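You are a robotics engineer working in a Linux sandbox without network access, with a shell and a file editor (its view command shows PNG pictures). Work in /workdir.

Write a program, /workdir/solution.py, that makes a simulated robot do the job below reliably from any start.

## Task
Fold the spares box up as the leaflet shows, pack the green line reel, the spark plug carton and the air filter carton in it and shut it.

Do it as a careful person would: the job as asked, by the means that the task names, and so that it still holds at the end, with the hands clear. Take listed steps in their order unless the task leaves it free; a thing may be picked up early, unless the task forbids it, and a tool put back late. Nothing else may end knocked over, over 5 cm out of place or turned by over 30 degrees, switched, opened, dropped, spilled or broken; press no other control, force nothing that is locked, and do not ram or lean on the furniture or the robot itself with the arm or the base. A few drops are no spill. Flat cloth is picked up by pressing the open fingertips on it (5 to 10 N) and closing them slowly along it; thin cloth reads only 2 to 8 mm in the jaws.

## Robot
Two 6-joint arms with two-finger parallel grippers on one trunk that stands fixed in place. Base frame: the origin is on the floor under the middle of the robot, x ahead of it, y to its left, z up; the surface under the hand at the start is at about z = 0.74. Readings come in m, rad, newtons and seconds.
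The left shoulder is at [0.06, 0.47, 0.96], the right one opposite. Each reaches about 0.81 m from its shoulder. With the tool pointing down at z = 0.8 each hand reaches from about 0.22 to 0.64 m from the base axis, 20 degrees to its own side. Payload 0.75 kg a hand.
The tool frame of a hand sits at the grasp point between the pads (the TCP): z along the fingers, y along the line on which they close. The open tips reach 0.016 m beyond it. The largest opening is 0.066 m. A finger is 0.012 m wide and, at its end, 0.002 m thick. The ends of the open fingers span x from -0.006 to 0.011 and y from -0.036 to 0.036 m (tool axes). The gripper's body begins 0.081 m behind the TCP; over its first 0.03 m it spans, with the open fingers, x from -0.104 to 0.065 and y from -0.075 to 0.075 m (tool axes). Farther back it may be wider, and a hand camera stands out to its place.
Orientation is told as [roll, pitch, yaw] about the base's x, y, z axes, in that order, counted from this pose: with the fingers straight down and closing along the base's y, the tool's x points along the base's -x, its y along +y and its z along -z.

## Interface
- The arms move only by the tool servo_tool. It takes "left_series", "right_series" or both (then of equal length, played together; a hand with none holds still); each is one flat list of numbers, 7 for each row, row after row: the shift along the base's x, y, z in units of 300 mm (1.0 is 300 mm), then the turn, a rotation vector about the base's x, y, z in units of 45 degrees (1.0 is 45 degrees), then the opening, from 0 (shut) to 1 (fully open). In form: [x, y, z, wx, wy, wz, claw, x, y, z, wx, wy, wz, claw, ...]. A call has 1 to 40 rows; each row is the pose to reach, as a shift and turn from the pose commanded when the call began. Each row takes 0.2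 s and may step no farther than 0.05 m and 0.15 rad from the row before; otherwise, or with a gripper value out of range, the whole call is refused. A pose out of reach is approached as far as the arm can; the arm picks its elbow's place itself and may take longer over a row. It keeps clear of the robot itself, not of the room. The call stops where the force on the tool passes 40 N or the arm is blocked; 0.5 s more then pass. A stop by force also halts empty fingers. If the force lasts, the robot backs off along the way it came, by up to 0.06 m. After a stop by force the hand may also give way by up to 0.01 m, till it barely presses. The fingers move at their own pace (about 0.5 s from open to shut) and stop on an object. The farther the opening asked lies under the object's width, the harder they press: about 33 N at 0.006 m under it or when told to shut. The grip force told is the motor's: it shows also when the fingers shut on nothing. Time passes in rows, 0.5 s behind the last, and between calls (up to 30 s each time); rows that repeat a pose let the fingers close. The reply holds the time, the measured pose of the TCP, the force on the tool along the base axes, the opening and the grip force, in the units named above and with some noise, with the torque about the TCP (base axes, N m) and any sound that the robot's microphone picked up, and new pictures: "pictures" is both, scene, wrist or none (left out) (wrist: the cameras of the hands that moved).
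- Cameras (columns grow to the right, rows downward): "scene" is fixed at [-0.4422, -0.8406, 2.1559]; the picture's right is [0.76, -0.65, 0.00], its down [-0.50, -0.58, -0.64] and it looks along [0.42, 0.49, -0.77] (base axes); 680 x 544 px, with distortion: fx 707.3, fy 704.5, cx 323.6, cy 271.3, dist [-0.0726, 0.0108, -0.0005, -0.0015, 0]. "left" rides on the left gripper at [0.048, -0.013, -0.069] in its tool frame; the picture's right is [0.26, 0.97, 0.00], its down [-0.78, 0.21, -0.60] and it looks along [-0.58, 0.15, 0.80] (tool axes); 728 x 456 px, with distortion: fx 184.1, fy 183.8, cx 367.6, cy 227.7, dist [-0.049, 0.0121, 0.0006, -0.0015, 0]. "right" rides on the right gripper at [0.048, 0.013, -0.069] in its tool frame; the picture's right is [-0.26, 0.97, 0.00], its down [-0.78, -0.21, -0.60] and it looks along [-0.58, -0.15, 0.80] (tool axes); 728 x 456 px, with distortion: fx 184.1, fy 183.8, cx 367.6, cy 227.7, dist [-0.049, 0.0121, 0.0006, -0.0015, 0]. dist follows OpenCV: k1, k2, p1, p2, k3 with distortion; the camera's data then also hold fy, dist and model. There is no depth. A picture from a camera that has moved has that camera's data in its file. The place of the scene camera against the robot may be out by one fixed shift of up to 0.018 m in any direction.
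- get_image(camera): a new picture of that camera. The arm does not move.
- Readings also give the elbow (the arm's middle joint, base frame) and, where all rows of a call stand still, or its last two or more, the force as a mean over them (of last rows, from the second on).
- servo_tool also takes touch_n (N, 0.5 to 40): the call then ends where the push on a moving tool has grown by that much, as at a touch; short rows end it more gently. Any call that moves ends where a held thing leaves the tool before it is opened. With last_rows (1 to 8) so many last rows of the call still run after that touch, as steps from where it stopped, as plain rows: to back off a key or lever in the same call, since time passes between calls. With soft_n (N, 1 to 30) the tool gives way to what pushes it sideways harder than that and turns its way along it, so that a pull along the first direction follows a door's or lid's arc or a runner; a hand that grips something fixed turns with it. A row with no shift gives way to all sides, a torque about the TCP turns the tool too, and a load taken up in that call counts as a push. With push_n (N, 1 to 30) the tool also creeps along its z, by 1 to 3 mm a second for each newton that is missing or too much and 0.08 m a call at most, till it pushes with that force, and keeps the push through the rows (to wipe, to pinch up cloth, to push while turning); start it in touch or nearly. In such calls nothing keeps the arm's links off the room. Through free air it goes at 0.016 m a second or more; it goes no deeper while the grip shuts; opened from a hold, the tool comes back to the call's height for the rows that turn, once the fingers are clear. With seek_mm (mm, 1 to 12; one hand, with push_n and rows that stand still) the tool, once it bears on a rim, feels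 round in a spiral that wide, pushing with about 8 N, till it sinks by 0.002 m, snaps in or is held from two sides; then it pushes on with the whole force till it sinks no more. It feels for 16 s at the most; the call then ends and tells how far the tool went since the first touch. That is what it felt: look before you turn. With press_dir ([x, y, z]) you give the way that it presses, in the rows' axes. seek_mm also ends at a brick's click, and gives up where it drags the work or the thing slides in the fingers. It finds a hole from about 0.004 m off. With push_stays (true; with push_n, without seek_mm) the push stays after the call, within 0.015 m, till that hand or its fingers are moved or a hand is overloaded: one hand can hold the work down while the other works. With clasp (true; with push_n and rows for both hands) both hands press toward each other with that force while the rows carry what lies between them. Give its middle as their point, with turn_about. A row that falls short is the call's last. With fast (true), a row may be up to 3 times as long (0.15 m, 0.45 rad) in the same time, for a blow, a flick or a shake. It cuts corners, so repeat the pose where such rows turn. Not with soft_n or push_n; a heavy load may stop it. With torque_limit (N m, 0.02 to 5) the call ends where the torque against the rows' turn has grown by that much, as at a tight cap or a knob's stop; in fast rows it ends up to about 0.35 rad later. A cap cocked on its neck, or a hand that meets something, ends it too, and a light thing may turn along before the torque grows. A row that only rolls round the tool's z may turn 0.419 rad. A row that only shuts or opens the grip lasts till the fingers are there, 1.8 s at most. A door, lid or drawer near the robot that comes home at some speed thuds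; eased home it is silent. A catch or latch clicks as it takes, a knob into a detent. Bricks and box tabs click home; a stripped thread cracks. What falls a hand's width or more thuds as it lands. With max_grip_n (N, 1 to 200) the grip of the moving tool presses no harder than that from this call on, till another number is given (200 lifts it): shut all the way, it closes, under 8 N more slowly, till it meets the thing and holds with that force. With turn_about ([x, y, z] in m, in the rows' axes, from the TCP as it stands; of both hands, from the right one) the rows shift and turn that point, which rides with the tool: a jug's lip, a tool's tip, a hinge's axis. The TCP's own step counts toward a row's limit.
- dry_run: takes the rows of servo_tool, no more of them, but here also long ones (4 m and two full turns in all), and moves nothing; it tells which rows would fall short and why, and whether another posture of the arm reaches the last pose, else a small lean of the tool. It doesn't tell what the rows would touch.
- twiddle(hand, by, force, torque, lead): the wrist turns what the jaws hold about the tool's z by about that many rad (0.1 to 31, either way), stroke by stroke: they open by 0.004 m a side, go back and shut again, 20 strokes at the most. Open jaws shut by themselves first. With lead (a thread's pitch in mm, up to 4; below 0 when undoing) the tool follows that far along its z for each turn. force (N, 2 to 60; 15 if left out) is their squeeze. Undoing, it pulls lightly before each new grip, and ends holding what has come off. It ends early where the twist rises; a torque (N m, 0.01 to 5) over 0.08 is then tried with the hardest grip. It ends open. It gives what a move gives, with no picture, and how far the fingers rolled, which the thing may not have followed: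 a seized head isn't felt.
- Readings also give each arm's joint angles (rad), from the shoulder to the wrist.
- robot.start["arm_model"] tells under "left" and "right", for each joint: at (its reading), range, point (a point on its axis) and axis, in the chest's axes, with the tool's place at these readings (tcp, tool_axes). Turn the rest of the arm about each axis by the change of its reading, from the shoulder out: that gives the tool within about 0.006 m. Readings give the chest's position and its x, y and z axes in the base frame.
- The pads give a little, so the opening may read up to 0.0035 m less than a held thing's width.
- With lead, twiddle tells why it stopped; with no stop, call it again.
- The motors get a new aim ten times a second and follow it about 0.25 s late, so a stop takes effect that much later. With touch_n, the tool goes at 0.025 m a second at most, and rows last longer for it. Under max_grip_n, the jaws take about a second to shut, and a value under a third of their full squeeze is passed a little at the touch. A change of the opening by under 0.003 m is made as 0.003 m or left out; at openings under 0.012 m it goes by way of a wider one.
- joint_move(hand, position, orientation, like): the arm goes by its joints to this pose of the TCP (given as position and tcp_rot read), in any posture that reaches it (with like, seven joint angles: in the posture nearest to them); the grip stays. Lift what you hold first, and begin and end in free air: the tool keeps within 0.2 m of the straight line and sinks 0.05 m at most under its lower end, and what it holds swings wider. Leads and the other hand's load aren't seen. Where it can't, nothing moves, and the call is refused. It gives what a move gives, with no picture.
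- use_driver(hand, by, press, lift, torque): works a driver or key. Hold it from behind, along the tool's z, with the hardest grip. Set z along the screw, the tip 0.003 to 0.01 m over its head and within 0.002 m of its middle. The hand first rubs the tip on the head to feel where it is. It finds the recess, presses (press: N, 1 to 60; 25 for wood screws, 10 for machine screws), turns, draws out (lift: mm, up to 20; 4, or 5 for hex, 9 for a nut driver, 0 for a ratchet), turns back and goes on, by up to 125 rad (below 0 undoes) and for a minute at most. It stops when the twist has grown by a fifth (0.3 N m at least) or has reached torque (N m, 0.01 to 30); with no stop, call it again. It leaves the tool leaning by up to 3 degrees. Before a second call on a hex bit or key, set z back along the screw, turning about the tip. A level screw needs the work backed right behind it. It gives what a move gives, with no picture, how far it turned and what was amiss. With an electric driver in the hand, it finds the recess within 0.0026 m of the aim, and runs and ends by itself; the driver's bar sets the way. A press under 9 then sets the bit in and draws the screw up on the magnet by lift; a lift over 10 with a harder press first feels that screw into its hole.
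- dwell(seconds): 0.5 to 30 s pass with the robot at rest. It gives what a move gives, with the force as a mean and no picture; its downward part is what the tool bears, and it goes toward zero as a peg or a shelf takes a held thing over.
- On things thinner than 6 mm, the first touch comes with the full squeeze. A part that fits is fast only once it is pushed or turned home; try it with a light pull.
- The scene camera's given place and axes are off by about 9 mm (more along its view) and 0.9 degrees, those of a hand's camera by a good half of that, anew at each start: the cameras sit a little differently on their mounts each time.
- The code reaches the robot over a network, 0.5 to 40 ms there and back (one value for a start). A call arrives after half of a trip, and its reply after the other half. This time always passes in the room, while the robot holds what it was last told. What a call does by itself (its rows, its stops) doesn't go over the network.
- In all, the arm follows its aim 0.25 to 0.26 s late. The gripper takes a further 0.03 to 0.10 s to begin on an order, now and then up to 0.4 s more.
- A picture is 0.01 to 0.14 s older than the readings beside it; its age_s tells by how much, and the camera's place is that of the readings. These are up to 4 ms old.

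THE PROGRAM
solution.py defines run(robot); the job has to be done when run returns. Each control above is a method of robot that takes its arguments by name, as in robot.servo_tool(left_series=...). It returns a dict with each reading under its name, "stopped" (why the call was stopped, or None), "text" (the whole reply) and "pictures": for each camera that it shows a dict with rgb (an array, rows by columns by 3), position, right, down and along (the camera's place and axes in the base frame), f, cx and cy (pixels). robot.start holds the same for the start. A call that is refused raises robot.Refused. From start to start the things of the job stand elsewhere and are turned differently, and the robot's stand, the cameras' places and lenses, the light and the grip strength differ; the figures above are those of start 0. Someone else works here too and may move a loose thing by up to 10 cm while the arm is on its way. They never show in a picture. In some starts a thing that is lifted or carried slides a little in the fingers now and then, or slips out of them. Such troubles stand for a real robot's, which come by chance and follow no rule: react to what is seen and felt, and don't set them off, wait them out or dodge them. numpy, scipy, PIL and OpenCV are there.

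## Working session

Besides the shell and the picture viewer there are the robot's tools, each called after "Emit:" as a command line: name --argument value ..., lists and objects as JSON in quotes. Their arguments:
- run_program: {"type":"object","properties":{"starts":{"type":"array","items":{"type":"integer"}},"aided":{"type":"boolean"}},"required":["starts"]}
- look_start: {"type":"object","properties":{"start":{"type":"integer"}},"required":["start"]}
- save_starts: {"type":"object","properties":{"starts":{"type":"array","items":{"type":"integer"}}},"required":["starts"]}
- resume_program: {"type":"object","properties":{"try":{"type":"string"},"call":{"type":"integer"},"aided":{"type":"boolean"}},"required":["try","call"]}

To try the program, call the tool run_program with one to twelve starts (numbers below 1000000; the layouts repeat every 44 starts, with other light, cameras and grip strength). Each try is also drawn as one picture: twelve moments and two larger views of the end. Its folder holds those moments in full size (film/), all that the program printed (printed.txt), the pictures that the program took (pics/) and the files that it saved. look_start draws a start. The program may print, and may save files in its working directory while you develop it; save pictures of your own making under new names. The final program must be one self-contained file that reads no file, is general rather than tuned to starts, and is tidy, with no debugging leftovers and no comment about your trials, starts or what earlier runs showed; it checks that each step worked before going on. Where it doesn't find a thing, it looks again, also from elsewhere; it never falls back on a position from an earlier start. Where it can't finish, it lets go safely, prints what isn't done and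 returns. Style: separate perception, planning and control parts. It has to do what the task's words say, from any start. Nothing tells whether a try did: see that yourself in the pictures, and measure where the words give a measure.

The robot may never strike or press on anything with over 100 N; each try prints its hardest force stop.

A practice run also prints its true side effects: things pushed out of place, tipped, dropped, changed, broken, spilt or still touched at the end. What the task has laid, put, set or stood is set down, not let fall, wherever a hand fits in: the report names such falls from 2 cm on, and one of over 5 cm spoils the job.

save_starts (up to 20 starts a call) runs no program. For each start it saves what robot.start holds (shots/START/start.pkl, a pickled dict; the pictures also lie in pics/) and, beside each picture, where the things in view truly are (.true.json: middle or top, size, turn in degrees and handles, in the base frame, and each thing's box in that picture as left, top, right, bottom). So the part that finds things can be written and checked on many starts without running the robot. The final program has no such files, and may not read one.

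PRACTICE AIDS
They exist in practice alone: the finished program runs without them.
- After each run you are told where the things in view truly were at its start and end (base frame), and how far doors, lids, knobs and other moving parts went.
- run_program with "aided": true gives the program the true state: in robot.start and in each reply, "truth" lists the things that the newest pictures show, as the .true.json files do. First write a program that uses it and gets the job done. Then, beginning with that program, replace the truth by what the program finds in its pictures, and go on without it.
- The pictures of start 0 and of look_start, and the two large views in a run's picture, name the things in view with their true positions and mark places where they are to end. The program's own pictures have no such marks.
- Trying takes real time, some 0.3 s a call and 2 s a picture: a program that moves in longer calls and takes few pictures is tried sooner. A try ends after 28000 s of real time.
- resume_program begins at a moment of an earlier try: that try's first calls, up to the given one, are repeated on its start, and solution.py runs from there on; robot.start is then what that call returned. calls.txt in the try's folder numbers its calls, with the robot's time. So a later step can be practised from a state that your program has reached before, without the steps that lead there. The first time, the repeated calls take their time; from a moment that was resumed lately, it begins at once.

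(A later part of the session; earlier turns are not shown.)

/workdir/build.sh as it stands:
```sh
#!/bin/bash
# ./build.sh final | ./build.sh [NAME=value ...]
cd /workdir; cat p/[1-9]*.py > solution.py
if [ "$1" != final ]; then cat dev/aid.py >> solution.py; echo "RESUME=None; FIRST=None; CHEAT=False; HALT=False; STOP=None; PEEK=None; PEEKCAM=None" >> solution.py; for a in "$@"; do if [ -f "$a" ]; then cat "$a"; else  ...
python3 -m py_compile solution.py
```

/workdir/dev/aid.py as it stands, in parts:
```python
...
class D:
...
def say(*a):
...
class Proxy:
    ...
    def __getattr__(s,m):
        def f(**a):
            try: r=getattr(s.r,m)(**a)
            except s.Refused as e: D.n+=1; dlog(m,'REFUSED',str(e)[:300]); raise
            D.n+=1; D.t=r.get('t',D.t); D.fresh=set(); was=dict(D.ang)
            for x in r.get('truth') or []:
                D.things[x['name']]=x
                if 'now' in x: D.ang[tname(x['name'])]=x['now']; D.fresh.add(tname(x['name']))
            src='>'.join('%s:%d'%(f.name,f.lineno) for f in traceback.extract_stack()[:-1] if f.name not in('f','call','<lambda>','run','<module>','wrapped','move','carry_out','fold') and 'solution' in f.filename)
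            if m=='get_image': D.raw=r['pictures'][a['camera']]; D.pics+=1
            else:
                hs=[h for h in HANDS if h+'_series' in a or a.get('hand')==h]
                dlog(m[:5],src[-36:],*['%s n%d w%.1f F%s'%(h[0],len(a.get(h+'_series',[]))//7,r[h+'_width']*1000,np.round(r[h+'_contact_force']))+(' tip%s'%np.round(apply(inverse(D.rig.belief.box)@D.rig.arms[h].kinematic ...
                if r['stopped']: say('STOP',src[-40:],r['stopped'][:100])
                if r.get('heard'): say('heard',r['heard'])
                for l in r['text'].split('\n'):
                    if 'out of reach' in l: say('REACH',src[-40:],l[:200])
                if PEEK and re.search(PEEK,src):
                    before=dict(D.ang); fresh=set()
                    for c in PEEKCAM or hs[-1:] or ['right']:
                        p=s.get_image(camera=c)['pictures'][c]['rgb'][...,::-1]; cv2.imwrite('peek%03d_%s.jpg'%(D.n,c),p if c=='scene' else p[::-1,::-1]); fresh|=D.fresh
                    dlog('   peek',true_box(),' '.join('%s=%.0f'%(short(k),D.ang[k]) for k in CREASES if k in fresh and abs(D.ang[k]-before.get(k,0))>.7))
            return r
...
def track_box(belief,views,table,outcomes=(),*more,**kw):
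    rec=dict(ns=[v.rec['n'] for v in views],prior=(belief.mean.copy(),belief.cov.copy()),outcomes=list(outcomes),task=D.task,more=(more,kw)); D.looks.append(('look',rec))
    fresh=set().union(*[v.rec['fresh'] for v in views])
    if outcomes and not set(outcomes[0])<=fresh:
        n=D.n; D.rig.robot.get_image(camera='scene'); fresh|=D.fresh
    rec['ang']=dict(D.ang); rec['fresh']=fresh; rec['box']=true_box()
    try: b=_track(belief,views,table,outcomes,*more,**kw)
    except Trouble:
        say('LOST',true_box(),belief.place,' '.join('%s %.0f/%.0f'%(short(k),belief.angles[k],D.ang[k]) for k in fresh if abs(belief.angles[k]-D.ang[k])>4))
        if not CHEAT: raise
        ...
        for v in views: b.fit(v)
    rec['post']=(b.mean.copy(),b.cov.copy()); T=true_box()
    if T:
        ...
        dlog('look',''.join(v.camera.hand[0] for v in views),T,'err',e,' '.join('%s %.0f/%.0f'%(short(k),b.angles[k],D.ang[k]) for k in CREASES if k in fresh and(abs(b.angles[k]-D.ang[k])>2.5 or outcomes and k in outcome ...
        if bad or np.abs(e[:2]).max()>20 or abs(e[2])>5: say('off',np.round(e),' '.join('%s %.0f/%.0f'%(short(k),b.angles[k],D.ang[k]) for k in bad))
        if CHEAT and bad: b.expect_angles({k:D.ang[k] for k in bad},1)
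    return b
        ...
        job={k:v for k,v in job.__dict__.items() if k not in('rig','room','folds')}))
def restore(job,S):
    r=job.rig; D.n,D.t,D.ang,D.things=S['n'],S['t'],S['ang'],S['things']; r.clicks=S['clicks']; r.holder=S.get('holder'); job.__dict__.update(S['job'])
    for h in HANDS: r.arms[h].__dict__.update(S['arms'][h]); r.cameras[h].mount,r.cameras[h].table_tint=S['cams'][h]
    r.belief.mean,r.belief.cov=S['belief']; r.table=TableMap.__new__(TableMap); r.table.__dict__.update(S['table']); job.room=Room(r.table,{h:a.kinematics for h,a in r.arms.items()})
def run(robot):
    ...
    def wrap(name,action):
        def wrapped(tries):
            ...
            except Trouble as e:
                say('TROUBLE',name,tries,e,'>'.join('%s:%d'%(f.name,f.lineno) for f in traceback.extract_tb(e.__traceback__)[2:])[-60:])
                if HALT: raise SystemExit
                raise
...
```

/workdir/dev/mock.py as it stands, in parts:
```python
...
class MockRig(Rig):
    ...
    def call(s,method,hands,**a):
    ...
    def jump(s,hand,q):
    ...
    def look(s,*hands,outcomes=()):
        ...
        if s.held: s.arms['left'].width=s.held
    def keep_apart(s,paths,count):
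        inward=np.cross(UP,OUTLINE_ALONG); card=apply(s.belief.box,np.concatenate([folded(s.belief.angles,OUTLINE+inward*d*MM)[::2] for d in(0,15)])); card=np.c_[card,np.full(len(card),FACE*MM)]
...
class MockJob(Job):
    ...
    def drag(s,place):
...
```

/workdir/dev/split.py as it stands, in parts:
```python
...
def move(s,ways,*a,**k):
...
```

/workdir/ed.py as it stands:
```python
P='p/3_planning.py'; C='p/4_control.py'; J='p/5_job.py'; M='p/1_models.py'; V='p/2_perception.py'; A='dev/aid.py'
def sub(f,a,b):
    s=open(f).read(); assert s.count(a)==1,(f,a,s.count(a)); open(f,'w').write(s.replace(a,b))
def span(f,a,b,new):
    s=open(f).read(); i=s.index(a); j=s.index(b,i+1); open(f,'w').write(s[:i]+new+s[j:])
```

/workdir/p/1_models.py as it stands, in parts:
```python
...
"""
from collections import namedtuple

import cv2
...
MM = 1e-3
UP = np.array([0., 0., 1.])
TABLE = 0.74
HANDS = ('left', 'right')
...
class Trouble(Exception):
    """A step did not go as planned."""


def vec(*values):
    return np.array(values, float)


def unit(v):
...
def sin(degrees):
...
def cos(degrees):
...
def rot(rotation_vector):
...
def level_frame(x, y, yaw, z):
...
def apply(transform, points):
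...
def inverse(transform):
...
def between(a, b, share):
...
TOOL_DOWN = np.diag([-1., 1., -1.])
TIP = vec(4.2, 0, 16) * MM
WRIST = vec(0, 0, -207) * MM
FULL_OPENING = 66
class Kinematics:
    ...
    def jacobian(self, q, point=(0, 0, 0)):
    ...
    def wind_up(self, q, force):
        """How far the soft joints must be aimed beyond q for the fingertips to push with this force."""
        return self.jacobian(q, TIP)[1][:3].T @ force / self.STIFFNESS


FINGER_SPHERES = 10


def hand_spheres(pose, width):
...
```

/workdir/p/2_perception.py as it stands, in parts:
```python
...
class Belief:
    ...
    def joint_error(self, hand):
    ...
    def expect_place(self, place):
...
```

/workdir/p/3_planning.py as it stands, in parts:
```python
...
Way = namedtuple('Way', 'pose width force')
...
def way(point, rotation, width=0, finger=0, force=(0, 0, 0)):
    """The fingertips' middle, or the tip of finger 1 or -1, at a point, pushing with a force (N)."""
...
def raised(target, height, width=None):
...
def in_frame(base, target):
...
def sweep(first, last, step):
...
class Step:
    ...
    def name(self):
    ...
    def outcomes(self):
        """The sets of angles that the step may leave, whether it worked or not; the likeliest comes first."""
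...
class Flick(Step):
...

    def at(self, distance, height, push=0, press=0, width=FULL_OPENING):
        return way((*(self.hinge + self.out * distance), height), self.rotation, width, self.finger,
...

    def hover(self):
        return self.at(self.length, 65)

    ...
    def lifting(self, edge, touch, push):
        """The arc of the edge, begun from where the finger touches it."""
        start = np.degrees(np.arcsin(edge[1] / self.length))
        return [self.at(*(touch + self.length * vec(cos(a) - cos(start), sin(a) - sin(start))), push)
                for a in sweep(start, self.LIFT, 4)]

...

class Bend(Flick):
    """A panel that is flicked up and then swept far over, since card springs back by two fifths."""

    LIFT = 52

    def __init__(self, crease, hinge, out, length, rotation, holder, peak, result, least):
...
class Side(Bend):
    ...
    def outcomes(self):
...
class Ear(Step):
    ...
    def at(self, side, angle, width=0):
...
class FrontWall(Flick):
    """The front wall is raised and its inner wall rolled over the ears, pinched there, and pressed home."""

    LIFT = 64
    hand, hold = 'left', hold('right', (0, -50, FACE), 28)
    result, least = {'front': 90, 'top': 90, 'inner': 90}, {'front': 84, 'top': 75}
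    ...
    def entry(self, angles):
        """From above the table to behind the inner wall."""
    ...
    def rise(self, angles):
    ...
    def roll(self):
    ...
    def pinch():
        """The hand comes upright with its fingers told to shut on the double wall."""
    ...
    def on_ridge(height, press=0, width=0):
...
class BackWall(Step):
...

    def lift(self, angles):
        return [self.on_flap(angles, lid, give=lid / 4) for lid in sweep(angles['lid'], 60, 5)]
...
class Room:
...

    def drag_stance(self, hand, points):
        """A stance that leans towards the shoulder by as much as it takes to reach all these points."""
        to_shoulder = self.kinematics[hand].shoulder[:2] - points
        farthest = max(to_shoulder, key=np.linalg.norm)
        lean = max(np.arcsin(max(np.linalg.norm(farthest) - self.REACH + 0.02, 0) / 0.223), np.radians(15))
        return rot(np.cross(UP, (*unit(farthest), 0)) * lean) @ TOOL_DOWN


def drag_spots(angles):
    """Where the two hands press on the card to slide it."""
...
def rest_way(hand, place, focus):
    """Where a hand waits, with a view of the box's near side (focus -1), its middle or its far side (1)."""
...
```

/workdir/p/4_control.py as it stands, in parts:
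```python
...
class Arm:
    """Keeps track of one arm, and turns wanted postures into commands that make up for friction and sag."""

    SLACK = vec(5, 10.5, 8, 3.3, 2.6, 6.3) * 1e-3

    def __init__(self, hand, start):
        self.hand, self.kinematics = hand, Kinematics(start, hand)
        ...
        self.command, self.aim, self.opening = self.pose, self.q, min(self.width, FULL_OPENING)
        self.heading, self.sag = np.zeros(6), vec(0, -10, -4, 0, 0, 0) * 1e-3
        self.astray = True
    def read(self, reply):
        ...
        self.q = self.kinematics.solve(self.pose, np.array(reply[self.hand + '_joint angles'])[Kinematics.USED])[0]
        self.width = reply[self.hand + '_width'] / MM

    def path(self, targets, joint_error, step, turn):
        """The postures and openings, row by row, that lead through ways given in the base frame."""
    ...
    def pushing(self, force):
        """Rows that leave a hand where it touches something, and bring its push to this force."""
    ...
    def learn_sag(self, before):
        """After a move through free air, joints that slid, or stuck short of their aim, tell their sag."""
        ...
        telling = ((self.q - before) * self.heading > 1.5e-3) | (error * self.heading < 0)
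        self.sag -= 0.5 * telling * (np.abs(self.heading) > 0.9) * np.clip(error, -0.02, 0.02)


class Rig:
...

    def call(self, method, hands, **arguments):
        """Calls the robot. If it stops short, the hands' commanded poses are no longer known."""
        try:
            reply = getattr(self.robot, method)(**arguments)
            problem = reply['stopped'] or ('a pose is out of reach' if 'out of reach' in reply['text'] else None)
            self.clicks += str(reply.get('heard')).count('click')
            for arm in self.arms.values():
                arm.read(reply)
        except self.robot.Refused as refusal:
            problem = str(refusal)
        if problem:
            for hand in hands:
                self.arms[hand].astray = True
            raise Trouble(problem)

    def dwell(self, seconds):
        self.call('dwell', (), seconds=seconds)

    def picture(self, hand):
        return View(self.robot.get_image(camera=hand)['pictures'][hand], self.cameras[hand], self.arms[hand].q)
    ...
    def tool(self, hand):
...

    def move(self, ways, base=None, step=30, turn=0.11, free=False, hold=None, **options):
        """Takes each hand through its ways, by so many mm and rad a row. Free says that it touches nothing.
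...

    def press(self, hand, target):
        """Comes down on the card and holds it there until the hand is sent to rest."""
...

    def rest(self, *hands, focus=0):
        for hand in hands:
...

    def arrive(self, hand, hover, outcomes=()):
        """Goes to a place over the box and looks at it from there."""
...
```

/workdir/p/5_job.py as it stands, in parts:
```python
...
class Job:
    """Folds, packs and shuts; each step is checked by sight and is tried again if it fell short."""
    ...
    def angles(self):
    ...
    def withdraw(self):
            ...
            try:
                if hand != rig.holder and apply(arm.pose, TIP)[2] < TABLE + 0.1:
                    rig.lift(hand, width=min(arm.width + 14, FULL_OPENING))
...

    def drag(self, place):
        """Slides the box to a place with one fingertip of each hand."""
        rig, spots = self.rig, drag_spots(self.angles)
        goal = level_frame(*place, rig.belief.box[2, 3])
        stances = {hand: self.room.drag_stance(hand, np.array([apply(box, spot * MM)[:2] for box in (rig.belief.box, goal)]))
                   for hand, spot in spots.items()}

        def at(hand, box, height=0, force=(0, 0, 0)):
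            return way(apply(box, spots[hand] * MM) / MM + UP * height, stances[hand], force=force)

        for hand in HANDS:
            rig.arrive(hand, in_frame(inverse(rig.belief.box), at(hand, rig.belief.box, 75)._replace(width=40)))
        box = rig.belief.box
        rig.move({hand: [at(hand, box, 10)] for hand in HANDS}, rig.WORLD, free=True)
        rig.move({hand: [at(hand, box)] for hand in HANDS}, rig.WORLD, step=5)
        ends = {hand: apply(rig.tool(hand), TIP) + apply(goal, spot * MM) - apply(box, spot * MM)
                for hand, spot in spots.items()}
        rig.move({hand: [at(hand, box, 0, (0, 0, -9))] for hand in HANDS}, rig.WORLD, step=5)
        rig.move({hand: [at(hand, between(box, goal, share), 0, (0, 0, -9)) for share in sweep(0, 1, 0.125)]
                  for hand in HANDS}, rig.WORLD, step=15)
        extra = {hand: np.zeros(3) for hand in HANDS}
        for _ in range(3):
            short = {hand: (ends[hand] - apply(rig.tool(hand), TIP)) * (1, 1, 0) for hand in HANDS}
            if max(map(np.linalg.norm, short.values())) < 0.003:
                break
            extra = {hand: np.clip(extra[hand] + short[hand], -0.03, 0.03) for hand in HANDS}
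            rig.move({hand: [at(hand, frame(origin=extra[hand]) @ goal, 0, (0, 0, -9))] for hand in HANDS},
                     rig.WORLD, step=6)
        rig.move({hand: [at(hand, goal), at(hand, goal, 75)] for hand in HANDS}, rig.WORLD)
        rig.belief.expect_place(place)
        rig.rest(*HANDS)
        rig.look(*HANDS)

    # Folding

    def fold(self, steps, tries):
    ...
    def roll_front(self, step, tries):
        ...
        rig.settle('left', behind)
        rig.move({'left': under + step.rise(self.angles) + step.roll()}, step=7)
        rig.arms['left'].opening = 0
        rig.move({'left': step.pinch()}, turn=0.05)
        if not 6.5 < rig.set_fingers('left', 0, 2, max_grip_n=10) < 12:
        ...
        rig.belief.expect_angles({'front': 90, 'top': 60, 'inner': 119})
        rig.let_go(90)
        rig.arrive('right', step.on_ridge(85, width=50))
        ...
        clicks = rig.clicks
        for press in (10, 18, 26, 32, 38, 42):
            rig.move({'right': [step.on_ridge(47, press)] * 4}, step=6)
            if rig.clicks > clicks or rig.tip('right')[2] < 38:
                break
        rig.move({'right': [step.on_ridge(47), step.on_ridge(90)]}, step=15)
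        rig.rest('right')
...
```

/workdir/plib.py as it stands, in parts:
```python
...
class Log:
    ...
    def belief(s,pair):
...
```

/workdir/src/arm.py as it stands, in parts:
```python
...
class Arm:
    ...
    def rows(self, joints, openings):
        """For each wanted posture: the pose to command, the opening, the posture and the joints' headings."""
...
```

```bash
cd /workdir && cp -r p p_076 && cat > e1.py <<'E'
from ed import *
sub(M,'''    """A step did not go as planned."""
''','''    """A step did not go as planned."""


class Slipped(Trouble):
    """A move ended because something left the fingers."""
''')
sub(M,'''        return self.jacobian(q, TIP)[1][:3].T @ force / self.STIFFNESS
''','''        return self.jacobian(q, TIP)[1][:3].T @ force / self.STIFFNESS

    def push(self, q, aim):
        """The force with which the fingertips push when the joints stay short of their aim."""
        return np.linalg.lstsq(np.array([self.wind_up(q, axis) for axis in np.eye(3)]).T, aim - q, rcond=None)[0]
''')
sub(C,'''    SLACK = vec(5, 10.5, 8, 3.3, 2.6, 6.3) * 1e-3
''','''    SLACK = vec(5, 10.5, 8, 3.3, 2.6, 6.3) * 1e-3
    SAG, SAG_RANGE = vec(0, -15, -8, 1, 0, 0) * 1e-3, vec(8, 16, 16, 10, 10, 10) * 1e-3
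''')
sub(C,"np.zeros(6), vec(0, -10, -4, 0, 0, 0) * 1e-3","np.zeros(6), self.SAG")
sub(C,'''        self.width = reply[self.hand + '_width'] / MM
''','''        self.width, self.load = reply[self.hand + '_width'] / MM, reply[self.hand + '_contact_force'][2]
''')
sub(C,'''        self.sag -= 0.5 * telling * (np.abs(self.heading) > 0.9) * np.clip(error, -0.02, 0.02)
''','''        sag = self.sag - 0.5 * telling * (np.abs(self.heading) > 0.9) * np.clip(error, -0.02, 0.02)
        self.sag = np.clip(sag, self.SAG - self.SAG_RANGE, self.SAG + self.SAG_RANGE)
''')
span(C,"    def call(self","    def dwell",'''    def call(self, method, hands, **arguments):
        """Calls the robot. If it stops short, the hands' commanded poses are no longer known exactly."""
        try:
            reply = getattr(self.robot, method)(**arguments)
        except self.robot.Refused as refusal:
            problem = str(refusal)
        else:
            problem = reply['stopped'] or ('a pose is out of reach' if 'out of reach' in reply['text'] else None)
            self.clicks += str(reply.get('heard')).count('click')
            for arm in self.arms.values():
                arm.read(reply)
                if reply['stopped']:
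                    arm.command, arm.astray = arm.pose, True
        if problem:
            for hand in hands:
                self.arms[hand].astray = True
            raise Slipped(problem) if 'left the tool' in problem else Trouble(problem)

''')
span(C,"    def move(self","    def keep_apart",'''    def move(self, ways, base=None, step=30, turn=0.11, free=False, loose=False, hold=None, **options):
        """Takes each hand through its ways, by so many mm and rad a row. Free says that it touches nothing, loose
        that the card may slip from between the fingers. Hold is a new force for the hand that holds the box."""
        base = self.belief.box if base is None else base
        paths = {hand: self.arms[hand].path([in_frame(base, target) for target in targets],
                                            self.belief.joint_error(hand), step * MM, turn)
                 for hand, targets in ways.items()}
        if hold is not None:
            paths[self.holder] = self.arms[self.holder].pushing(base[:3, :3] @ hold)
        count = max(map(len, paths.values()))
        paths = {hand: rows + rows[-1:] * (count - len(rows)) for hand, rows in paths.items()}
        self.keep_apart(paths, count)
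        first = 0
        while first < count:
            before = {hand: self.arms[hand].q for hand in paths}
            series = {hand + '_series': self.arms[hand].series(rows[first:first + 40]) for hand, rows in paths.items()}
            try:
                self.call('servo_tool', paths, pictures='none', **series, **options)
                first += 40
            except Slipped as stop:
                if not loose:
                    raise
                row = int(re.search(r'row (\\d+)', str(stop))[1])
                paths = {hand: paths.get(hand, [(arm.aim, arm.opening)] * count) for hand, arm in self.arms.items()}
                paths = {hand: rows + rows[-1:] for hand, rows in paths.items()}
                first, count = first + row, count + 1
            for hand in paths if free else ():
                self.arms[hand].learn_sag(before[hand])

''')
sub(M,"from collections import namedtuple\n","import re\nfrom collections import namedtuple\n")
span(C,"    def press(self","    def lift(self",'''    def land(self, ways, base=None):
        """Brings each hand down on what lies under its way, until it bears on it."""
        self.move({hand: [raised(target, 11)] for hand, target in ways.items()}, base, free=True)
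        for height in (3, -1, -5):
            self.move({hand: [raised(target, height)] for hand, target in ways.items()}, base, step=5)
            ways = {hand: target for hand, target in ways.items() if self.arms[hand].load < 7}
            if not ways:
                break

    def press(self, hand, target):
        """Comes down on the card and holds it there until the hand is sent to rest."""
        self.land({hand: target})
        self.holder = hand
        for share in (0.6, 1):
            self.move({}, hold=target.force * share)

    def here(self, hand):
        return Way(self.tool(hand), self.arms[hand].opening, np.zeros(3))

    def let_go(self, *hands, height=75):
        """Eases the hands' push and takes them straight up."""
        self.holder = None if self.holder in hands else self.holder
        self.move({hand: [raised(self.here(hand), z) for z in (2, 2, height)] for hand in hands}, self.WORLD, step=20)
        for hand in hands:
            if self.arms[hand].astray:
                self.jump(hand, self.arms[hand].q)

''')
span(C,"    def rest(self","    def arrive",'''    def is_low(self, hand):
        return apply(self.arms[hand].pose, TIP)[2] < TABLE + 0.1

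    def rest(self, *hands, focus=0):
        for hand in hands:
            if self.arms[hand].astray:
                self.lift(hand, 75 if self.is_low(hand) else 0)
            if hand == self.holder:
                self.let_go(hand)
            self.move({hand: [rest_way(hand, self.belief.place, focus)]}, self.WORLD, free=True, max_grip_n=200)

''')
sub(J,"if hand != rig.holder and apply(arm.pose, TIP)[2] < TABLE + 0.1:","if hand != rig.holder and rig.is_low(hand):")
span(J,"    def drag(self","    # Folding",'''    def drag(self, place):
        """Slides the box to a place with one fingertip of each hand, stretch by stretch."""
        rig, spots = self.rig, drag_spots(self.angles)
        goal = level_frame(*place, rig.belief.box[2, 3])
        stances = {hand: self.room.drag_stance(hand, np.array([apply(box, spot * MM) for box in (rig.belief.box, goal)]))
                   for hand, spot in spots.items()}

        def on_spot(hand):
            return way(apply(rig.belief.box, spots[hand] * MM) / MM, stances[hand])

        def tips():
            return {hand: apply(rig.tool(hand), TIP) for hand in HANDS}

        for hand in HANDS:
            rig.arrive(hand, in_frame(inverse(rig.belief.box), raised(on_spot(hand), 75, 40)))
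        rig.land({hand: on_spot(hand) for hand in HANDS}, rig.WORLD)
        box, pressure = rig.belief.box, -UP * 12
        rig.move({hand: [way(tip / MM, stances[hand], force=pressure)] for hand, tip in tips().items()}, rig.WORLD, step=5)
        spots = {hand: apply(inverse(box), tip) for hand, tip in tips().items()}
        travel = max(np.linalg.norm(apply(goal, spot) - apply(box, spot)) for spot in spots.values())
        for k, share in enumerate([*sweep(0, 1, 0.035 / travel), 1, 1]):
            ways, shorts = {}, []
            for hand, tip in tips().items():
                arm, short = rig.arms[hand], (apply(between(box, goal, share), spots[hand]) - tip) * (1, 1, 0)
                pull = arm.kinematics.push(arm.q, arm.aim) * (1, 1, 0) if k else 4 * unit(short)
                ways[hand] = [way((tip + short) / MM, stances[hand], force=np.clip(pull, -9, 9) + pressure)]
                shorts.append(np.linalg.norm(short))
            if max(shorts) > 0.004:
                rig.move(ways, rig.WORLD, step=10)
        rig.let_go(*HANDS)
        rig.belief.expect_place(place)
        rig.rest(*HANDS)
        rig.look(*HANDS)

''')
span(P,"    def drag_stance","def drag_spots",'''    def drag_stance(self, hand, points):
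        """A stance that leans towards the shoulder by as much as it takes to reach all these points."""
        farthest = max(self.kinematics[hand].shoulder[:2] - points[:, :2], key=np.linalg.norm)
        lean = np.arcsin(np.clip((np.linalg.norm(farthest) - self.REACH + 0.02) / 0.223, sin(15), sin(50)))
        return rot(np.cross(UP, (*unit(farthest), 0)) * lean) @ TOOL_DOWN


''')
sub(J,"rig.move({'left': under + step.rise(self.angles) + step.roll()}, step=7)","rig.move({'left': under + step.rise(self.angles) + step.roll()}, step=7, loose=True)")
sub(J,"rig.move({'left': step.pinch()}, turn=0.05)","rig.move({'left': step.pinch()}, turn=0.05, loose=True)")
sub(J,"rig.let_go(90)","rig.let_go('right', height=90)")
sub(J,'''        for press in (10, 18, 26, 32, 38, 42):
            rig.move({'right': [step.on_ridge(47, press)] * 4}, step=6)
            if rig.clicks > clicks or rig.tip('right')[2] < 38:
                break
''','''        for press in range(10, 50, 4):
            rig.move({'right': [step.on_ridge(47, press)] * 2}, step=6)
            if rig.arms['right'].load > (31 if rig.clicks > clicks else 35) or rig.tip('right')[2] < 38:
                break
''')
E
python3 e1.py && cat dev/split.py dev/force_ok.py && python3 - <<'E'
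from ed import *
sub(A,"        if bad or np.abs(e[:2]).max()>20 or abs(e[2])>5: say(","        bad2={k for k in bad if abs(b.angles[k]-D.ang[k])>15 and outcomes and k in outcomes[0]}\n        if bad2 or np.abs(e[:2]).max()>20 or abs(e[2])>5: say(")
sub(A,"b.angles[k],D.ang[k]) for k in bad))\n","b.angles[k],D.ang[k]) for k in bad2))\n")
sub(A,"if r['stopped']: say('STOP',src[-40:],r['stopped'][:100])","if r['stopped']: say('STOP',src[-30:],r['stopped'][11:85])")
sub(A,"say('TROUBLE',name,tries,e,","say('TROUBLE',name[-14:],tries,str(e)[:60],")
sub(A,"restore(job,S):\n","restore(job,S):\n    for a in S['arms'].values(): a['sag']=np.clip(a['sag'],Arm.SAG-Arm.SAG_RANGE,Arm.SAG+Arm.SAG_RANGE)\n")
E
./build.sh HALT=True "RESUME='076_start4'" "STOP='back ear'" "PEEK=r'roll_front:\d+$'" "PEEKCAM=['scene','left']" dev/split.py "SPLIT=('roll_front',3)"; cat peeks.py
```

```text
_move=Rig.move
def move(s,ways,*a,**k):
    src=[f.name for f in traceback.extract_stack()]
    if re.search(SPLIT[0],src[-2]) and len(ways)==1 and len(*ways.values())>SPLIT[1]:
        (h,W),=ways.items()
        for i in range(0,len(W),SPLIT[1]): piece(s,{h:W[i:i+SPLIT[1]]},*a,**k)
    else: _move(s,ways,*a,**k)
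def piece(s,*a,**k): _move(s,*a,**k)
Rig.move=move
_check=Job.check
def check(s,step):
    try: _check(s,step)
    except Trouble as e:
        if 'sprang' not in str(e) or all(k in D.looks[-1][1]['fresh'] for k in step.least): raise
        say('FORCED',e); s.rig.belief.expect_angles(step.result)
Job.check=check
import sys,cv2,glob,tools
run=sorted(glob.glob('runs/%s*'%sys.argv[1]))[0]; F=sorted(glob.glob(run+'/peek*.jpg')); ns=list(map(int,sys.argv[2:])); ims=[]
for f in F:
    n=int(f.split('peek')[1][:3])
    if not ns or n in ns: im=cv2.imread(f); cv2.putText(im,str(n),(4,28),0,1,(0,0,255),2); ims.append(im)
cv2.imwrite('v/a.png',tools.grid(ims,min(len(ims),2 if len(ims)<5 else 3 if len(ims)<10 else 4),1 if len(ims)<5 else .66 if len(ims)<10 else .5))
```

```bash
cd /workdir && ./build.sh HALT=True "RESUME='076_start4'" "STOP='back ear'" "PEEK=r'roll_front:\d+(>piece:\d+)?$'" "PEEKCAM=['left']" dev/split.py "SPLIT=('roll_front',3)"
```

```text
(no output)
```

Emit:
resume_program --try "076_start4" --call 204 --aided true

```text
start 4: the program ran to its end; ended at 392 s after 68 calls; force stops 0; side effects: none; picture: runs/077_start4/film.png
truly, at the start (base frame, m): spares box middle [0.344, -0.099, 0.741], turned -167.0 degrees; green line reel middle [0.259, 0.156, 0.749], turned -105.0 degrees; spares box inside top [0.344, -0.101, 0.743], turned -167.0 degrees; spark plug carton middle [0.339, 0.193, 0.749], turned -78.0 degrees; air filter carton middle [0.423, 0.146, 0.748], turned -80.0 degrees; spares box inner wall middle [0.312, 0.043, 0.741], turned to 0.0 degrees (shut 90.0, open 0.0); spares box wall top middle [0.318, 0.018, 0.741], turned to -0.0 degrees (shut 90.0, open 0.0); spares box front wall middle [0.324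, -0.007, 0.741], turned to -0.0 degrees (shut 90.0, open 0.0); spares box left front ear middle [0.425, 0.018, 0.741], turned to -0.0 degrees (shut 90.0, open 0.0); spares box right front ear middle [0.221, -0.028, 0.741], turned to -0.0 degrees (shut 90.0, open 0.0); spares box right side middle [0.242, -0.122, 0.741], turned to 0.0 degrees (shut 90.0, open 0.0); spares box right back ear middle [0.263, -0.213, 0.741], turned to 0.0 degrees (shut 90.0, open 0.0); spares box left side middle [0.446, -0.077, 0.741], turned to 0.0 degrees (shut 90.0, open 0.0); spares box back wall middle [0.364, -0.191, 0.741], turned to -0.0 degrees (shut 90.0, open 0.0); spares box right lid wing middle [0.293, -0.301, 0.741], turned to 0.0 degrees (shut 90.0, open 0.0); spares box left back ear middle [0.466, -0.168, 0.741], turned to 0.0 degrees (shut 90.0, open 0.0)
truly, at the end (base frame, m): spares box middle [0.374, 0.011, 0.742], turned -179.0 degrees; green line reel middle [0.277, 0.25, 0.749], turned -105.0 degrees; spares box inside top [0.374, 0.009, 0.743], turned -179.0 degrees; spark plug carton middle [0.364, 0.249, 0.749], turned -77.0 degrees; air filter carton middle [0.365, 0.332, 0.748], turned -78.0 degrees; spares box wall top middle [0.373, 0.08, 0.786], turned to 92.7 degrees (shut 90.0, open 0.0); spares box front wall middle [0.373, 0.083, 0.764], turned to 89.4 degrees (shut 90.0, open 0.0); spares box lid middle [0.376, -0.172, 0.742], turned to 0.0 degrees (shut 90.0, open 0.0); spares box lid flap middle [0.376, -0.257, 0.742], turned to 0.4 degrees (shut 90.0, open 0.0); spares box inner wall middle [0.373, 0.076, 0.764], turned to 86.4 degrees (shut 90.0, open 0.0); spares box right front ear middle [0.32, 0.079, 0.764], turned to 89.6 degrees (shut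 90.0, open 0.0); spares box right lid wing middle [0.282, -0.176, 0.742], turned to 0.1 degrees (shut 90.0, open 0.0); spares box left lid wing middle [0.47, -0.174, 0.742], turned to 0.1 degrees (shut 90.0, open 0.0); spares box right back ear middle [0.288, -0.083, 0.764], turned to -11.2 degrees (shut 90.0, open 0.0); spares box back wall middle [0.375, -0.083, 0.742], turned to -0.0 degrees (shut 90.0, open 0.0); spares box left back ear middle [0.459, -0.082, 0.764], turned to -5.1 degrees (shut 90.0, open 0.0)
truly, parts that move: spares box inner wall turns from 90 (shut) to 0 (open) degrees: 0 at the start, 0 to 120.7 on the way, 86.4 at the end; spares box wall top turns from 90 (shut) to 0 (open) degrees: -0 at the start, -0.1 to 94.5 on the way, 92.7 at the end; spares box front wall turns from 90 (shut) to 0 (open) degrees: -0 at the start, -0 to 90.6 on the way, 89.4 at the end; spares box left front ear turns from 90 (shut) to 0 (open) degrees: -0 at the start, -19 to 149.7 on the way, 89.6 at the end; spares box right front ear turns from 90 (shut) to 0 (open) degrees: -0 at the start, -27.7 to 151.2 on the way, 89.6 at the end; spares box right side turns from 90 (shut) to 0 (open) degrees: 0 at the start, 0 to 146.1 on the way, 89.7 at the end; spares box right back ear turns from 90 (shut) to 0 (open) degrees: 0 at the start, -27.6 to 0 on the way, -11.2 at the end; spares box left side turns from 90 (shut) to 0 (open) degrees: 0 at the start, 0 to 143 on the way, 89.7 at the end
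resumed ('folding the front', 0) 320.3 320.3
249 heard click, click
272 front@204 71s 0.374 0.011 1 inner=86 top=93 front=89 FFE=90 NS=90 FS=90
272 END t=391 pics=23
```

```bash
cd /workdir; cut -c1-170 runs/077_start4/dev.txt | grep -v '   peek' | sed -n 8,60p
```

```text
 211  329.7 servo press:1455 r n5 w59.8 F[ 3.  2. 15.] tip[  0. -48.   4.]  
 212  331.2 servo press:1455 r n5 w59.7 F[ 4.  4. 24.] tip[  1. -48.   5.]  
 213  332.6 servo ll_front:1781>flick:1738>arrive:1493 l n4 w65.9 F[0. 0. 2.] tip[ -4. 134.  74.]  
 214  332.6 look l (0.372, 0.013, 2.0, 0) err [ 8.4 -4.3 -1.6] 
 215  333.8 servo ll_front:1781>flick:1745>settle:1417 l n2 w65.9 F[ 0. -1.  1.] tip[ -0. 139.  15.]  
 216  334.5 servo ll_front:1781>flick:1745>settle:1423 l n1 w65.9 F[-1.  1. -0.] tip[  0. 137.  17.]  
 217  335.8 servo roll_front:1781>flick:1746 l n4 w66.0 F[-6.  7. 11.] tip[  2. 136.   7.]  
 218  338.3 servo roll_front:1781>flick:1748 l n10 w66.1 F[ 1. 15. -1.] tip[  2. 132.   6.] r n10 w59.6 F[ -0. -10.  18.] tip[ -2. -51.   4.]  
 219  342.1 servo roll_front:1781>flick:1751 l n16 w66.0 F[-3.  9.  3.] tip[-6. 91. 51.]  inner=38 top=21 front=20
 220  343.8 servo roll_front:1781>flick:1752 l n6 w65.9 F[ 1. -0. -2.] tip[ -0. 133.  69.] r n6 w59.4 F[ 3.  5. 21.] tip[ -2. -51.   5.]  inner=16 top=6 front=5
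 221  344.6 servo ll_front:1781>flick:1754>arrive:1493 l n1 w65.9 F[ 0. -0. -3.] tip[ -0. 133.  70.]  
 222  344.6 look l (0.372, 0.013, 2.0, 0) err [ 9.1 -6.7 -1.4] front 8/5 top 4/6 inner 13/16
 223  346.8 servo roll_front:1782>arrive:1493 l n6 w0.0 F[-3.  1.  1.] tip[ 42. 171.  53.]  
 224  346.8 look l (0.372, 0.013, 2.0, 0) err [ 9.3 -7.1 -1.3] top 4/6 inner 14/16
 225  347.9 servo roll_front:1784>settle:1417 l n2 w0.0 F[-3.  5.  3.] tip[ 39. 165.   6.]  front=4
 226  348.7 servo roll_front:1784>settle:1423 l n1 w0.0 F[-2.  2.  2.] tip[ 38. 165.   4.]  
 227  349.4 servo roll_front:1784>settle:1423 l n1 w0.0 F[-3.  1.  2.] tip[ 40. 165.   5.]  
 228  351.7 servo roll_front:1785>piece:1994 l n9 w0.0 F[-1.  5.  1.] tip[ 47. 136.  33.]  inner=42 top=19 front=7
 230  353.8 servo roll_front:1785>piece:1994 l n5 w17.6 F[-1.  4. -2.] tip[ 47. 118.  52.]  inner=44 top=23 front=31
 232  355.1 servo roll_front:1785>piece:1994 l n4 w59.2 F[-3.  4.  5.] tip[45. 98. 53.]  inner=48 top=25 front=62
 234  357.1 servo roll_front:1785>piece:1994 l n7 w40.0 F[-3.  2.  6.] tip[45. 59. 46.]  inner=59 top=29 front=89 FFE=90 NFE=89
 236  358.8 servo roll_front:1785>piece:1994 l n5 w26.5 F[-2.  0. 10.] tip[44. 57. 32.]  inner=102 top=31 FS=84
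 238  360.8 servo roll_front:1787>piece:1994 l n7 w15.9 F[-2.  0. 16.] tip[45. 61. 29.]  inner=115 top=41 NS=86 FS=86
 240  362.5 servo roll_front:1787>piece:1994 l n6 w8.1 F[-2.  2. 16.] tip[45. 64. 27.]  inner=121 top=59 front=91 NS=88 FS=88
 242  363.5 servo roll_front:1788>set_fingers:1428 l n2 w8.7 F[ 0. -0. 14.] tip[45. 64. 27.]  inner=120 top=60
 243  365.6 servo roll_front:1791>let_go:1463 r n8 w59.7 F[ 0. -0. -3.] tip[ -2. -52.  90.]  top=60
 244  367.9 servo roll_front:1792>arrive:1493 r n7 w49.7 F[-2. -6.  1.] tip[-59.  67.  82.]  
 245  367.9 look r (0.374, 0.01, 0.0, 0) err [ 5.  -2.8  0. ] FS 85/88 FFE 86/90 NFE 85/90
 246  368.8 servo roll_front:1793>settle:1417 r n1 w0.0 F[1. 0. 1.] tip[-55.  66.  57.]  
 247  370.5 servo roll_front:1796 r n6 w0.0 F[-1. -2. 14.] tip[-56.  65.  48.]  inner=114 top=65
 249  372.2 servo roll_front:1796 r n3 w0.0 F[-1. -0. 17.] tip[-56.  64.  46.] click, click inner=98 top=82 NS=89 FS=89
 249  372.2 heard click, click
 251  373.3 servo roll_front:1796 r n3 w0.0 F[-2. -1. 19.] tip[-56.  64.  46.]  
 253  374.5 servo roll_front:1796 r n3 w0.0 F[-0.  2. 22.] tip[-56.  64.  46.]  inner=97 top=84
 255  375.6 servo roll_front:1796 r n3 w0.0 F[ 1.  4. 23.] tip[-57.  63.  45.]  inner=94 top=87
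 257  376.8 servo roll_front:1796 r n3 w0.0 F[-0.  5. 26.] tip[-56.  63.  44.]  inner=89 top=91
 259  377.9 servo roll_front:1796 r n3 w0.0 F[ 1.  8. 30.] tip[-56.  63.  45.]  inner=86 top=94
 261  379.0 servo roll_front:1796 r n3 w0.0 F[-0.  5. 32.] tip[-56.  63.  44.]  
 263  381.2 servo roll_front:1799 r n8 w0.0 F[ 0.  0. -3.] tip[-56.  65.  83.]  front=90
 265  386.0 servo roll_front:1800>rest:1487 r n21 w66.0 F[ 4.  4. -0.] tip[  -7. -220.  170.]  
 266  387.3 servo roll_front:1801>set_fingers:1428 l n3 w30.1 F[-0.  1.  1.] tip[41. 70. 10.]  top=93
 267  388.8 servo roll_front:1802>lift:1474 l n5 w30.1 F[ 0. -1. -2.] tip[37. 74. 65.]  
 268  389.5 joint roll_front:1802>lift:1476>jump:1437 l n0 w30.1 F[ 2. -2. -1.] tip[37. 74. 66.]  
 269  391.1 servo rest:1487 l n5 w66.0 F[ 4. -2. -0.] tip[ -8. 170. 169.]  
 270  391.8 servo rest:1487 r n1 w66.0 F[ 4.  2. -1.] tip[  -9. -221.  170.]  
 272  391.8 look lr (0.374, 0.011, 1.0, 0) err [ 8.7 -5.4 -1.4] front 89/89 top 90/93 inner 90/86 FFE 86/90 NFE 85/90
 272  391.8 front@204 71s 0.374 0.011 1 inner=86 top=93 front=89 FFE=90 NS=90 FS=90
 272  391.8 == folding the far back ear 0
 272  391.8 END t=391 pics=23
```

```bash
cd /workdir && cat > dev/x1.py <<'E'
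def fold(s,steps,tries):
    rig,step=s.rig,steps[0]
    L=pickle.load(open('/workdir/runs/076_start4/looks.pkl','rb')); l=[r for k,r in L if k=='look' and 222 in r['ns']][0]
    rig.belief.mean,rig.belief.cov=l['post']; rig.holder='right'
    rig.call('dwell',(),seconds=.5); rig.arms['left'].opening=0; rig.jump('left',rig.arms['left'].q)
    _,behind,*under=step.entry(s.angles); W=under+step.rise(s.angles)+step.roll()
    for w in W:
        rig.move({'left':[w]},step=7,loose=True); D.rig.robot.get_image(camera='left') if w is W[0] else 0
    raise SystemExit
Job.fold=fold
E
./build.sh HALT=True "RESUME='076_start4'" dev/x1.py
```

```text
(no output)
```

Emit:
resume_program --try "076_start4" --call 223 --aided true

```text
start 4: the program ran to its end; ended at 364 s after 18 calls; force stops 0; side effects: spares box is still touched; spares box inner is still touched; picture: runs/078_start4/film.png
truly, at the start (base frame, m): spares box middle [0.344, -0.099, 0.741], turned -167.0 degrees; green line reel middle [0.259, 0.156, 0.749], turned -105.0 degrees; spares box inside top [0.344, -0.101, 0.743], turned -167.0 degrees; spark plug carton middle [0.339, 0.193, 0.749], turned -78.0 degrees; air filter carton middle [0.423, 0.146, 0.748], turned -80.0 degrees; spares box inner wall middle [0.312, 0.043, 0.741], turned to 0.0 degrees (shut 90.0, open 0.0); spares box wall top middle [0.318, 0.018, 0.741], turned to -0.0 degrees (shut 90.0, open 0.0); spares box front wall middle [0.324, -0.007, 0.741], turned to -0.0 degrees (shut 90.0, open 0.0); spares box left front ear middle [0.425, 0.018, 0.741], turned to -0.0 degrees (shut 90.0, open 0.0); spares box right front ear middle [0.221, -0.028, 0.741], turned to -0.0 degrees (shut 90.0,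 open 0.0); spares box right side middle [0.242, -0.122, 0.741], turned to 0.0 degrees (shut 90.0, open 0.0); spares box right back ear middle [0.263, -0.213, 0.741], turned to 0.0 degrees (shut 90.0, open 0.0); spares box left side middle [0.446, -0.077, 0.741], turned to 0.0 degrees (shut 90.0, open 0.0); spares box back wall middle [0.364, -0.191, 0.741], turned to -0.0 degrees (shut 90.0, open 0.0); spares box right lid wing middle [0.293, -0.301, 0.741], turned to 0.0 degrees (shut 90.0, open 0.0); spares box left back ear middle [0.466, -0.168, 0.741], turned to 0.0 degrees (shut 90.0, open 0.0)
truly, at the end (base frame, m): spares box middle [0.372, 0.008, 0.741], turned -180.0 degrees; green line reel middle [0.277, 0.25, 0.749], turned -105.0 degrees; spares box inside top [0.372, 0.006, 0.743], turned -180.0 degrees; spark plug carton middle [0.364, 0.249, 0.749], turned -77.0 degrees; spares box left front ear middle [0.425, 0.077, 0.764], turned to 89.5 degrees (shut 90.0, open 0.0); spares box back wall middle [0.372, -0.086, 0.742], turned to 0.0 degrees (shut 90.0, open 0.0); spares box wall top middle [0.372, 0.077, 0.786], turned to 93.4 degrees (shut 90.0, open 0.0); spares box front wall middle [0.372, 0.08, 0.764], turned to 88.2 degrees (shut 90.0, open 0.0); spares box inner wall middle [0.372, 0.062, 0.767], turned to 56.4 degrees (shut 90.0, open 0.0); spares box left side middle [0.454, 0.008, 0.764], turned to 89.4 degrees (shut 90.0, open 0.0); spares box left back ear middle [0.456, -0.085, 0.764], turned to -5.1 degrees (shut 90.0, open 0.0); spares box right back ear middle [0.286, -0.085, 0.764], turned to -11.2 degrees (shut 90.0, open 0.0); spares box right front ear middle [0.319, 0.076, 0.764], turned to 89.5 degrees (shut 90.0, open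 0.0); spares box right side middle [0.29, 0.008, 0.764], turned to 89.4 degrees (shut 90.0, open 0.0); spares box lid middle [0.373, -0.175, 0.742], turned to -0.0 degrees (shut 90.0, open 0.0); spares box left lid wing middle [0.466, -0.178, 0.742], turned to 0.1 degrees (shut 90.0, open 0.0)
truly, parts that move: spares box inner wall turns from 90 (shut) to 0 (open) degrees: 0 at the start, 0 to 57.1 on the way, 56.4 at the end; spares box wall top turns from 90 (shut) to 0 (open) degrees: -0 at the start, -0 to 93.4 on the way, 93.4 at the end; spares box front wall turns from 90 (shut) to 0 (open) degrees: -0 at the start, -0 to 91.2 on the way, 88.2 at the end; spares box left front ear turns from 90 (shut) to 0 (open) degrees: -0 at the start, -0 to 98.1 on the way, 89.5 at the end; spares box right front ear turns from 90 (shut) to 0 (open) degrees: -0 at the start, -0 to 99.9 on the way, 89.5 at the end; spares box right side turns from 90 (shut) to 0 (open) degrees: 0 at the start, 0 to 89.4 on the way, 89.4 at the end; spares box right back ear turns from 90 (shut) to 0 (open) degrees: 0 at the start, -11.2 to 0 on the way, -11.2 at the end; spares box left side turns from 90 (shut) to 0 (open) degrees: 0 at the start, 0 to 89.4 on the way, 89.4 at the end
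resumed ('folding the front', 0) 320.3 347.6
222 front@204 44s 0.372 0.008 0 inner=56 top=93 front=88 FFE=90 NS=89 FS=89
222 END t=364 pics=1
```

```bash
cd /workdir; cut -c1-170 runs/078_start4/dev.txt | grep -v '   peek' 
```

```text
 204  320.3 == folding the front 0
 205  348.7 dwell   inner=11 top=9 front=6
 206  349.4 joint jump:1437 l n0 w0.0 F[ 3. -2. -3.] tip[ 41. 164.   4.]  
 207  350.5 servo  l n3 w0.0 F[-6.  9.  3.] tip[ 46. 162.   1.]  inner=13 top=11 front=2
 209  351.9 servo  l n4 w0.0 F[0. 7. 0.] tip[ 47. 146.  22.]  inner=28 top=24 front=2
 210  352.9 servo  l n2 w0.0 F[1. 5. 0.] tip[ 46. 138.  33.]  front=12
 211  353.8 servo  l n2 w0.0 F[ 1.  3. -1.] tip[ 45. 130.  41.]  front=18
 212  354.8 servo  l n2 w0.0 F[ 0.  4. -2.] tip[ 44. 120.  47.]  top=29 front=24
 213  355.5 servo  l n1 w18.6 F[-1.  5. -0.] tip[ 44. 119.  50.]  inner=27 top=33 front=33
 214  356.7 servo  l n1 w38.3 F[-4.  7.  4.] tip[ 44. 115.  53.]  top=34 front=45
 215  357.9 servo  l n1 w59.3 F[-4.  6.  6.] tip[ 44. 108.  52.]  top=36 front=58
 216  358.9 servo  l n2 w59.4 F[-4.  4.  6.] tip[43. 98. 52.]  top=39 front=66
 217  359.8 servo  l n2 w59.5 F[-4.  4.  7.] tip[43. 85. 50.]  front=78 FFE=87
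 218  360.9 servo  l n3 w39.2 F[-3.  4.  6.] tip[43. 67. 51.]  inner=26 top=46 front=86 FFE=89 NFE=89
 219  361.8 servo  l n2 w39.2 F[-4.  4.  6.] tip[43. 60. 45.]  top=56 front=91 FFE=98 NFE=96
 220  362.7 servo  l n2 w39.2 F[-4.  6. 12.] tip[43. 59. 40.]  inner=34 top=59 NFE=100 FS=84
 221  363.7 servo  l n2 w34.2 F[-2.  2.  8.] tip[43. 59. 31.]  inner=57 top=69 FFE=94 NFE=94 NS=87 FS=87
 222  364.5 servo  l n1 w25.9 F[-1. -0.  6.] tip[43. 62. 25.]  inner=56 top=93 front=88 FFE=90 NFE=90 NS=89 FS=89
 222  364.5 front@204 44s 0.372 0.008 0 inner=56 top=93 front=88 FFE=90 NS=89 FS=89
 222  364.5 END t=364 pics=1
```

```bash
cd /workdir
cat > e2.py <<'E'
from ed import *
span(P,"    def at(self, distance, height","    def hover",'''    def at(self, distance, height, push=0, press=0, width=FULL_OPENING, inward=0):
        rotation = rot(np.cross((*self.out, 0), UP) * np.radians(inward)) @ self.rotation
        return way((*(self.hinge + self.out * distance), height), rotation, width, self.finger,
                   (*(-self.out * push), -press))

''')
span(P,"        return [self.at(*(touch + self.length","class Bend",'''        return [self.at(*(touch + self.length * vec(cos(a) - cos(start), sin(a) - sin(start))), push,
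                        inward=self.FOLLOW * a) for a in sweep(start, self.LIFT, 4)]

    def leaving(self):
        return [self.at(self.length + 4, self.length * sin(self.LIFT)), self.hover()]


''')
sub(P,"    LIFT = 52\n","    LIFT, FOLLOW = 52, 0\n")
sub(P,"    LIFT = 64\n","    LIFT, FOLLOW = 64, 0.55\n")
E
python3 e2.py; python3 - <<'E'
exec(open('/workdir/plib.py').read())
s=FrontWall()
for w in s.lifting((45,0),vec(45,0),15)[::4]: print(apply(w.pose,[TIP+vec(0,.033,0),TIP-vec(0,.033,0),WRIST]).ravel()*1000)
E
./build.sh HALT=True "RESUME='076_start4'" "STOP='back ear'" dev/split.py "SPLIT=('flick',4)"
```

```text
[  0.  164.9   3.1   0.   99.9  14.4   4.2 170.3 228.5]
[  0.  162.3  15.4   0.   96.3  16.5   4.2 133.2 238.9]
[  0.  156.4  26.5   0.   91.   17.5   4.2  93.4 242.9]
[  0.  147.7  35.5   0.   84.5  16.6   4.2  52.4 239.7]
```

Emit:
resume_program --try "076_start4" --call 204 --aided true

```text
start 4: the program ran to its end; ended at 394 s after 54 calls; force stops 0; side effects: none; picture: runs/079_start4/film.png
truly, at the start (base frame, m): spares box middle [0.344, -0.099, 0.741], turned -167.0 degrees; green line reel middle [0.259, 0.156, 0.749], turned -105.0 degrees; spares box inside top [0.344, -0.101, 0.743], turned -167.0 degrees; spark plug carton middle [0.339, 0.193, 0.749], turned -78.0 degrees; air filter carton middle [0.423, 0.146, 0.748], turned -80.0 degrees; spares box inner wall middle [0.312, 0.043, 0.741], turned to 0.0 degrees (shut 90.0, open 0.0); spares box wall top middle [0.318, 0.018, 0.741], turned to -0.0 degrees (shut 90.0, open 0.0); spares box front wall middle [0.324, -0.007, 0.741], turned to -0.0 degrees (shut 90.0, open 0.0); spares box left front ear middle [0.425, 0.018, 0.741], turned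 to -0.0 degrees (shut 90.0, open 0.0); spares box right front ear middle [0.221, -0.028, 0.741], turned to -0.0 degrees (shut 90.0, open 0.0); spares box right side middle [0.242, -0.122, 0.741], turned to 0.0 degrees (shut 90.0, open 0.0); spares box right back ear middle [0.263, -0.213, 0.741], turned to 0.0 degrees (shut 90.0, open 0.0); spares box left side middle [0.446, -0.077, 0.741], turned to 0.0 degrees (shut 90.0, open 0.0); spares box back wall middle [0.364, -0.191, 0.741], turned to -0.0 degrees (shut 90.0, open 0.0); spares box right lid wing middle [0.293, -0.301, 0.741], turned to 0.0 degrees (shut 90.0, open 0.0); spares box left back ear middle [0.466, -0.168, 0.741], turned to 0.0 degrees (shut 90.0, open 0.0)
truly, at the end (base frame, m): spares box middle [0.37, 0.009, 0.742], turned 180.0 degrees; green line reel middle [0.277, 0.25, 0.749], turned -105.0 degrees; spares box inside top [0.37, 0.008, 0.743], turned 180.0 degrees; spark plug carton middle [0.364, 0.249, 0.749], turned -77.0 degrees; air filter carton middle [0.365, 0.332, 0.748], turned -78.0 degrees; spares box wall top middle [0.37, 0.078, 0.787], turned to 85.5 degrees (shut 90.0, open 0.0); spares box front wall middle [0.37, 0.081, 0.764], turned to 89.4 degrees (shut 90.0, open 0.0); spares box inner wall middle [0.37, 0.074, 0.765], turned to 93.6 degrees (shut 90.0, open 0.0); spares box right front ear middle [0.316, 0.078, 0.765], turned to 89.6 degrees (shut 90.0, open 0.0); spares box lid flap middle [0.369, -0.258, 0.742], turned to 0.4 degrees (shut 90.0, open 0.0); spares box lid middle [0.37, -0.174, 0.741], turned to 0.0 degrees (shut 90.0, open 0.0); spares box left front ear middle [0.423, 0.078, 0.764], turned to 89.6 degrees (shut 90.0, open 0.0); spares box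 left lid wing middle [0.464, -0.177, 0.742], turned to 0.1 degrees (shut 90.0, open 0.0); spares box right lid wing middle [0.276, -0.177, 0.742], turned to 0.1 degrees (shut 90.0, open 0.0); spares box left back ear middle [0.454, -0.084, 0.764], turned to -5.1 degrees (shut 90.0, open 0.0); spares box right back ear middle [0.283, -0.084, 0.764], turned to -11.2 degrees (shut 90.0, open 0.0)
truly, parts that move: spares box inner wall turns from 90 (shut) to 0 (open) degrees: 0 at the start, -0.2 to 121.8 on the way, 93.6 at the end; spares box wall top turns from 90 (shut) to 0 (open) degrees: -0 at the start, -0.1 to 87.2 on the way, 85.5 at the end; spares box front wall turns from 90 (shut) to 0 (open) degrees: -0 at the start, -0 to 90.6 on the way, 89.4 at the end; spares box left front ear turns from 90 (shut) to 0 (open) degrees: -0 at the start, -0 to 90 on the way, 89.6 at the end; spares box right front ear turns from 90 (shut) to 0 (open) degrees: -0 at the start, -0 to 90 on the way, 89.6 at the end; spares box right side turns from 90 (shut) to 0 (open) degrees: 0 at the start, 0 to 89 on the way, 89 at the end; spares box right back ear turns from 90 (shut) to 0 (open) degrees: 0 at the start, -11.2 to 0 on the way, -11.2 at the end; spares box left side turns from 90 (shut) to 0 (open) degrees: 0 at the start, 0 to 89 on the way, 89 at the end
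resumed ('folding the front', 0) 320.3 320.3
244 heard click, click
258 front@204 73s 0.370 0.009 0 inner=94 top=86 front=89 FFE=90 NS=89 FS=89
258 END t=394 pics=7
```

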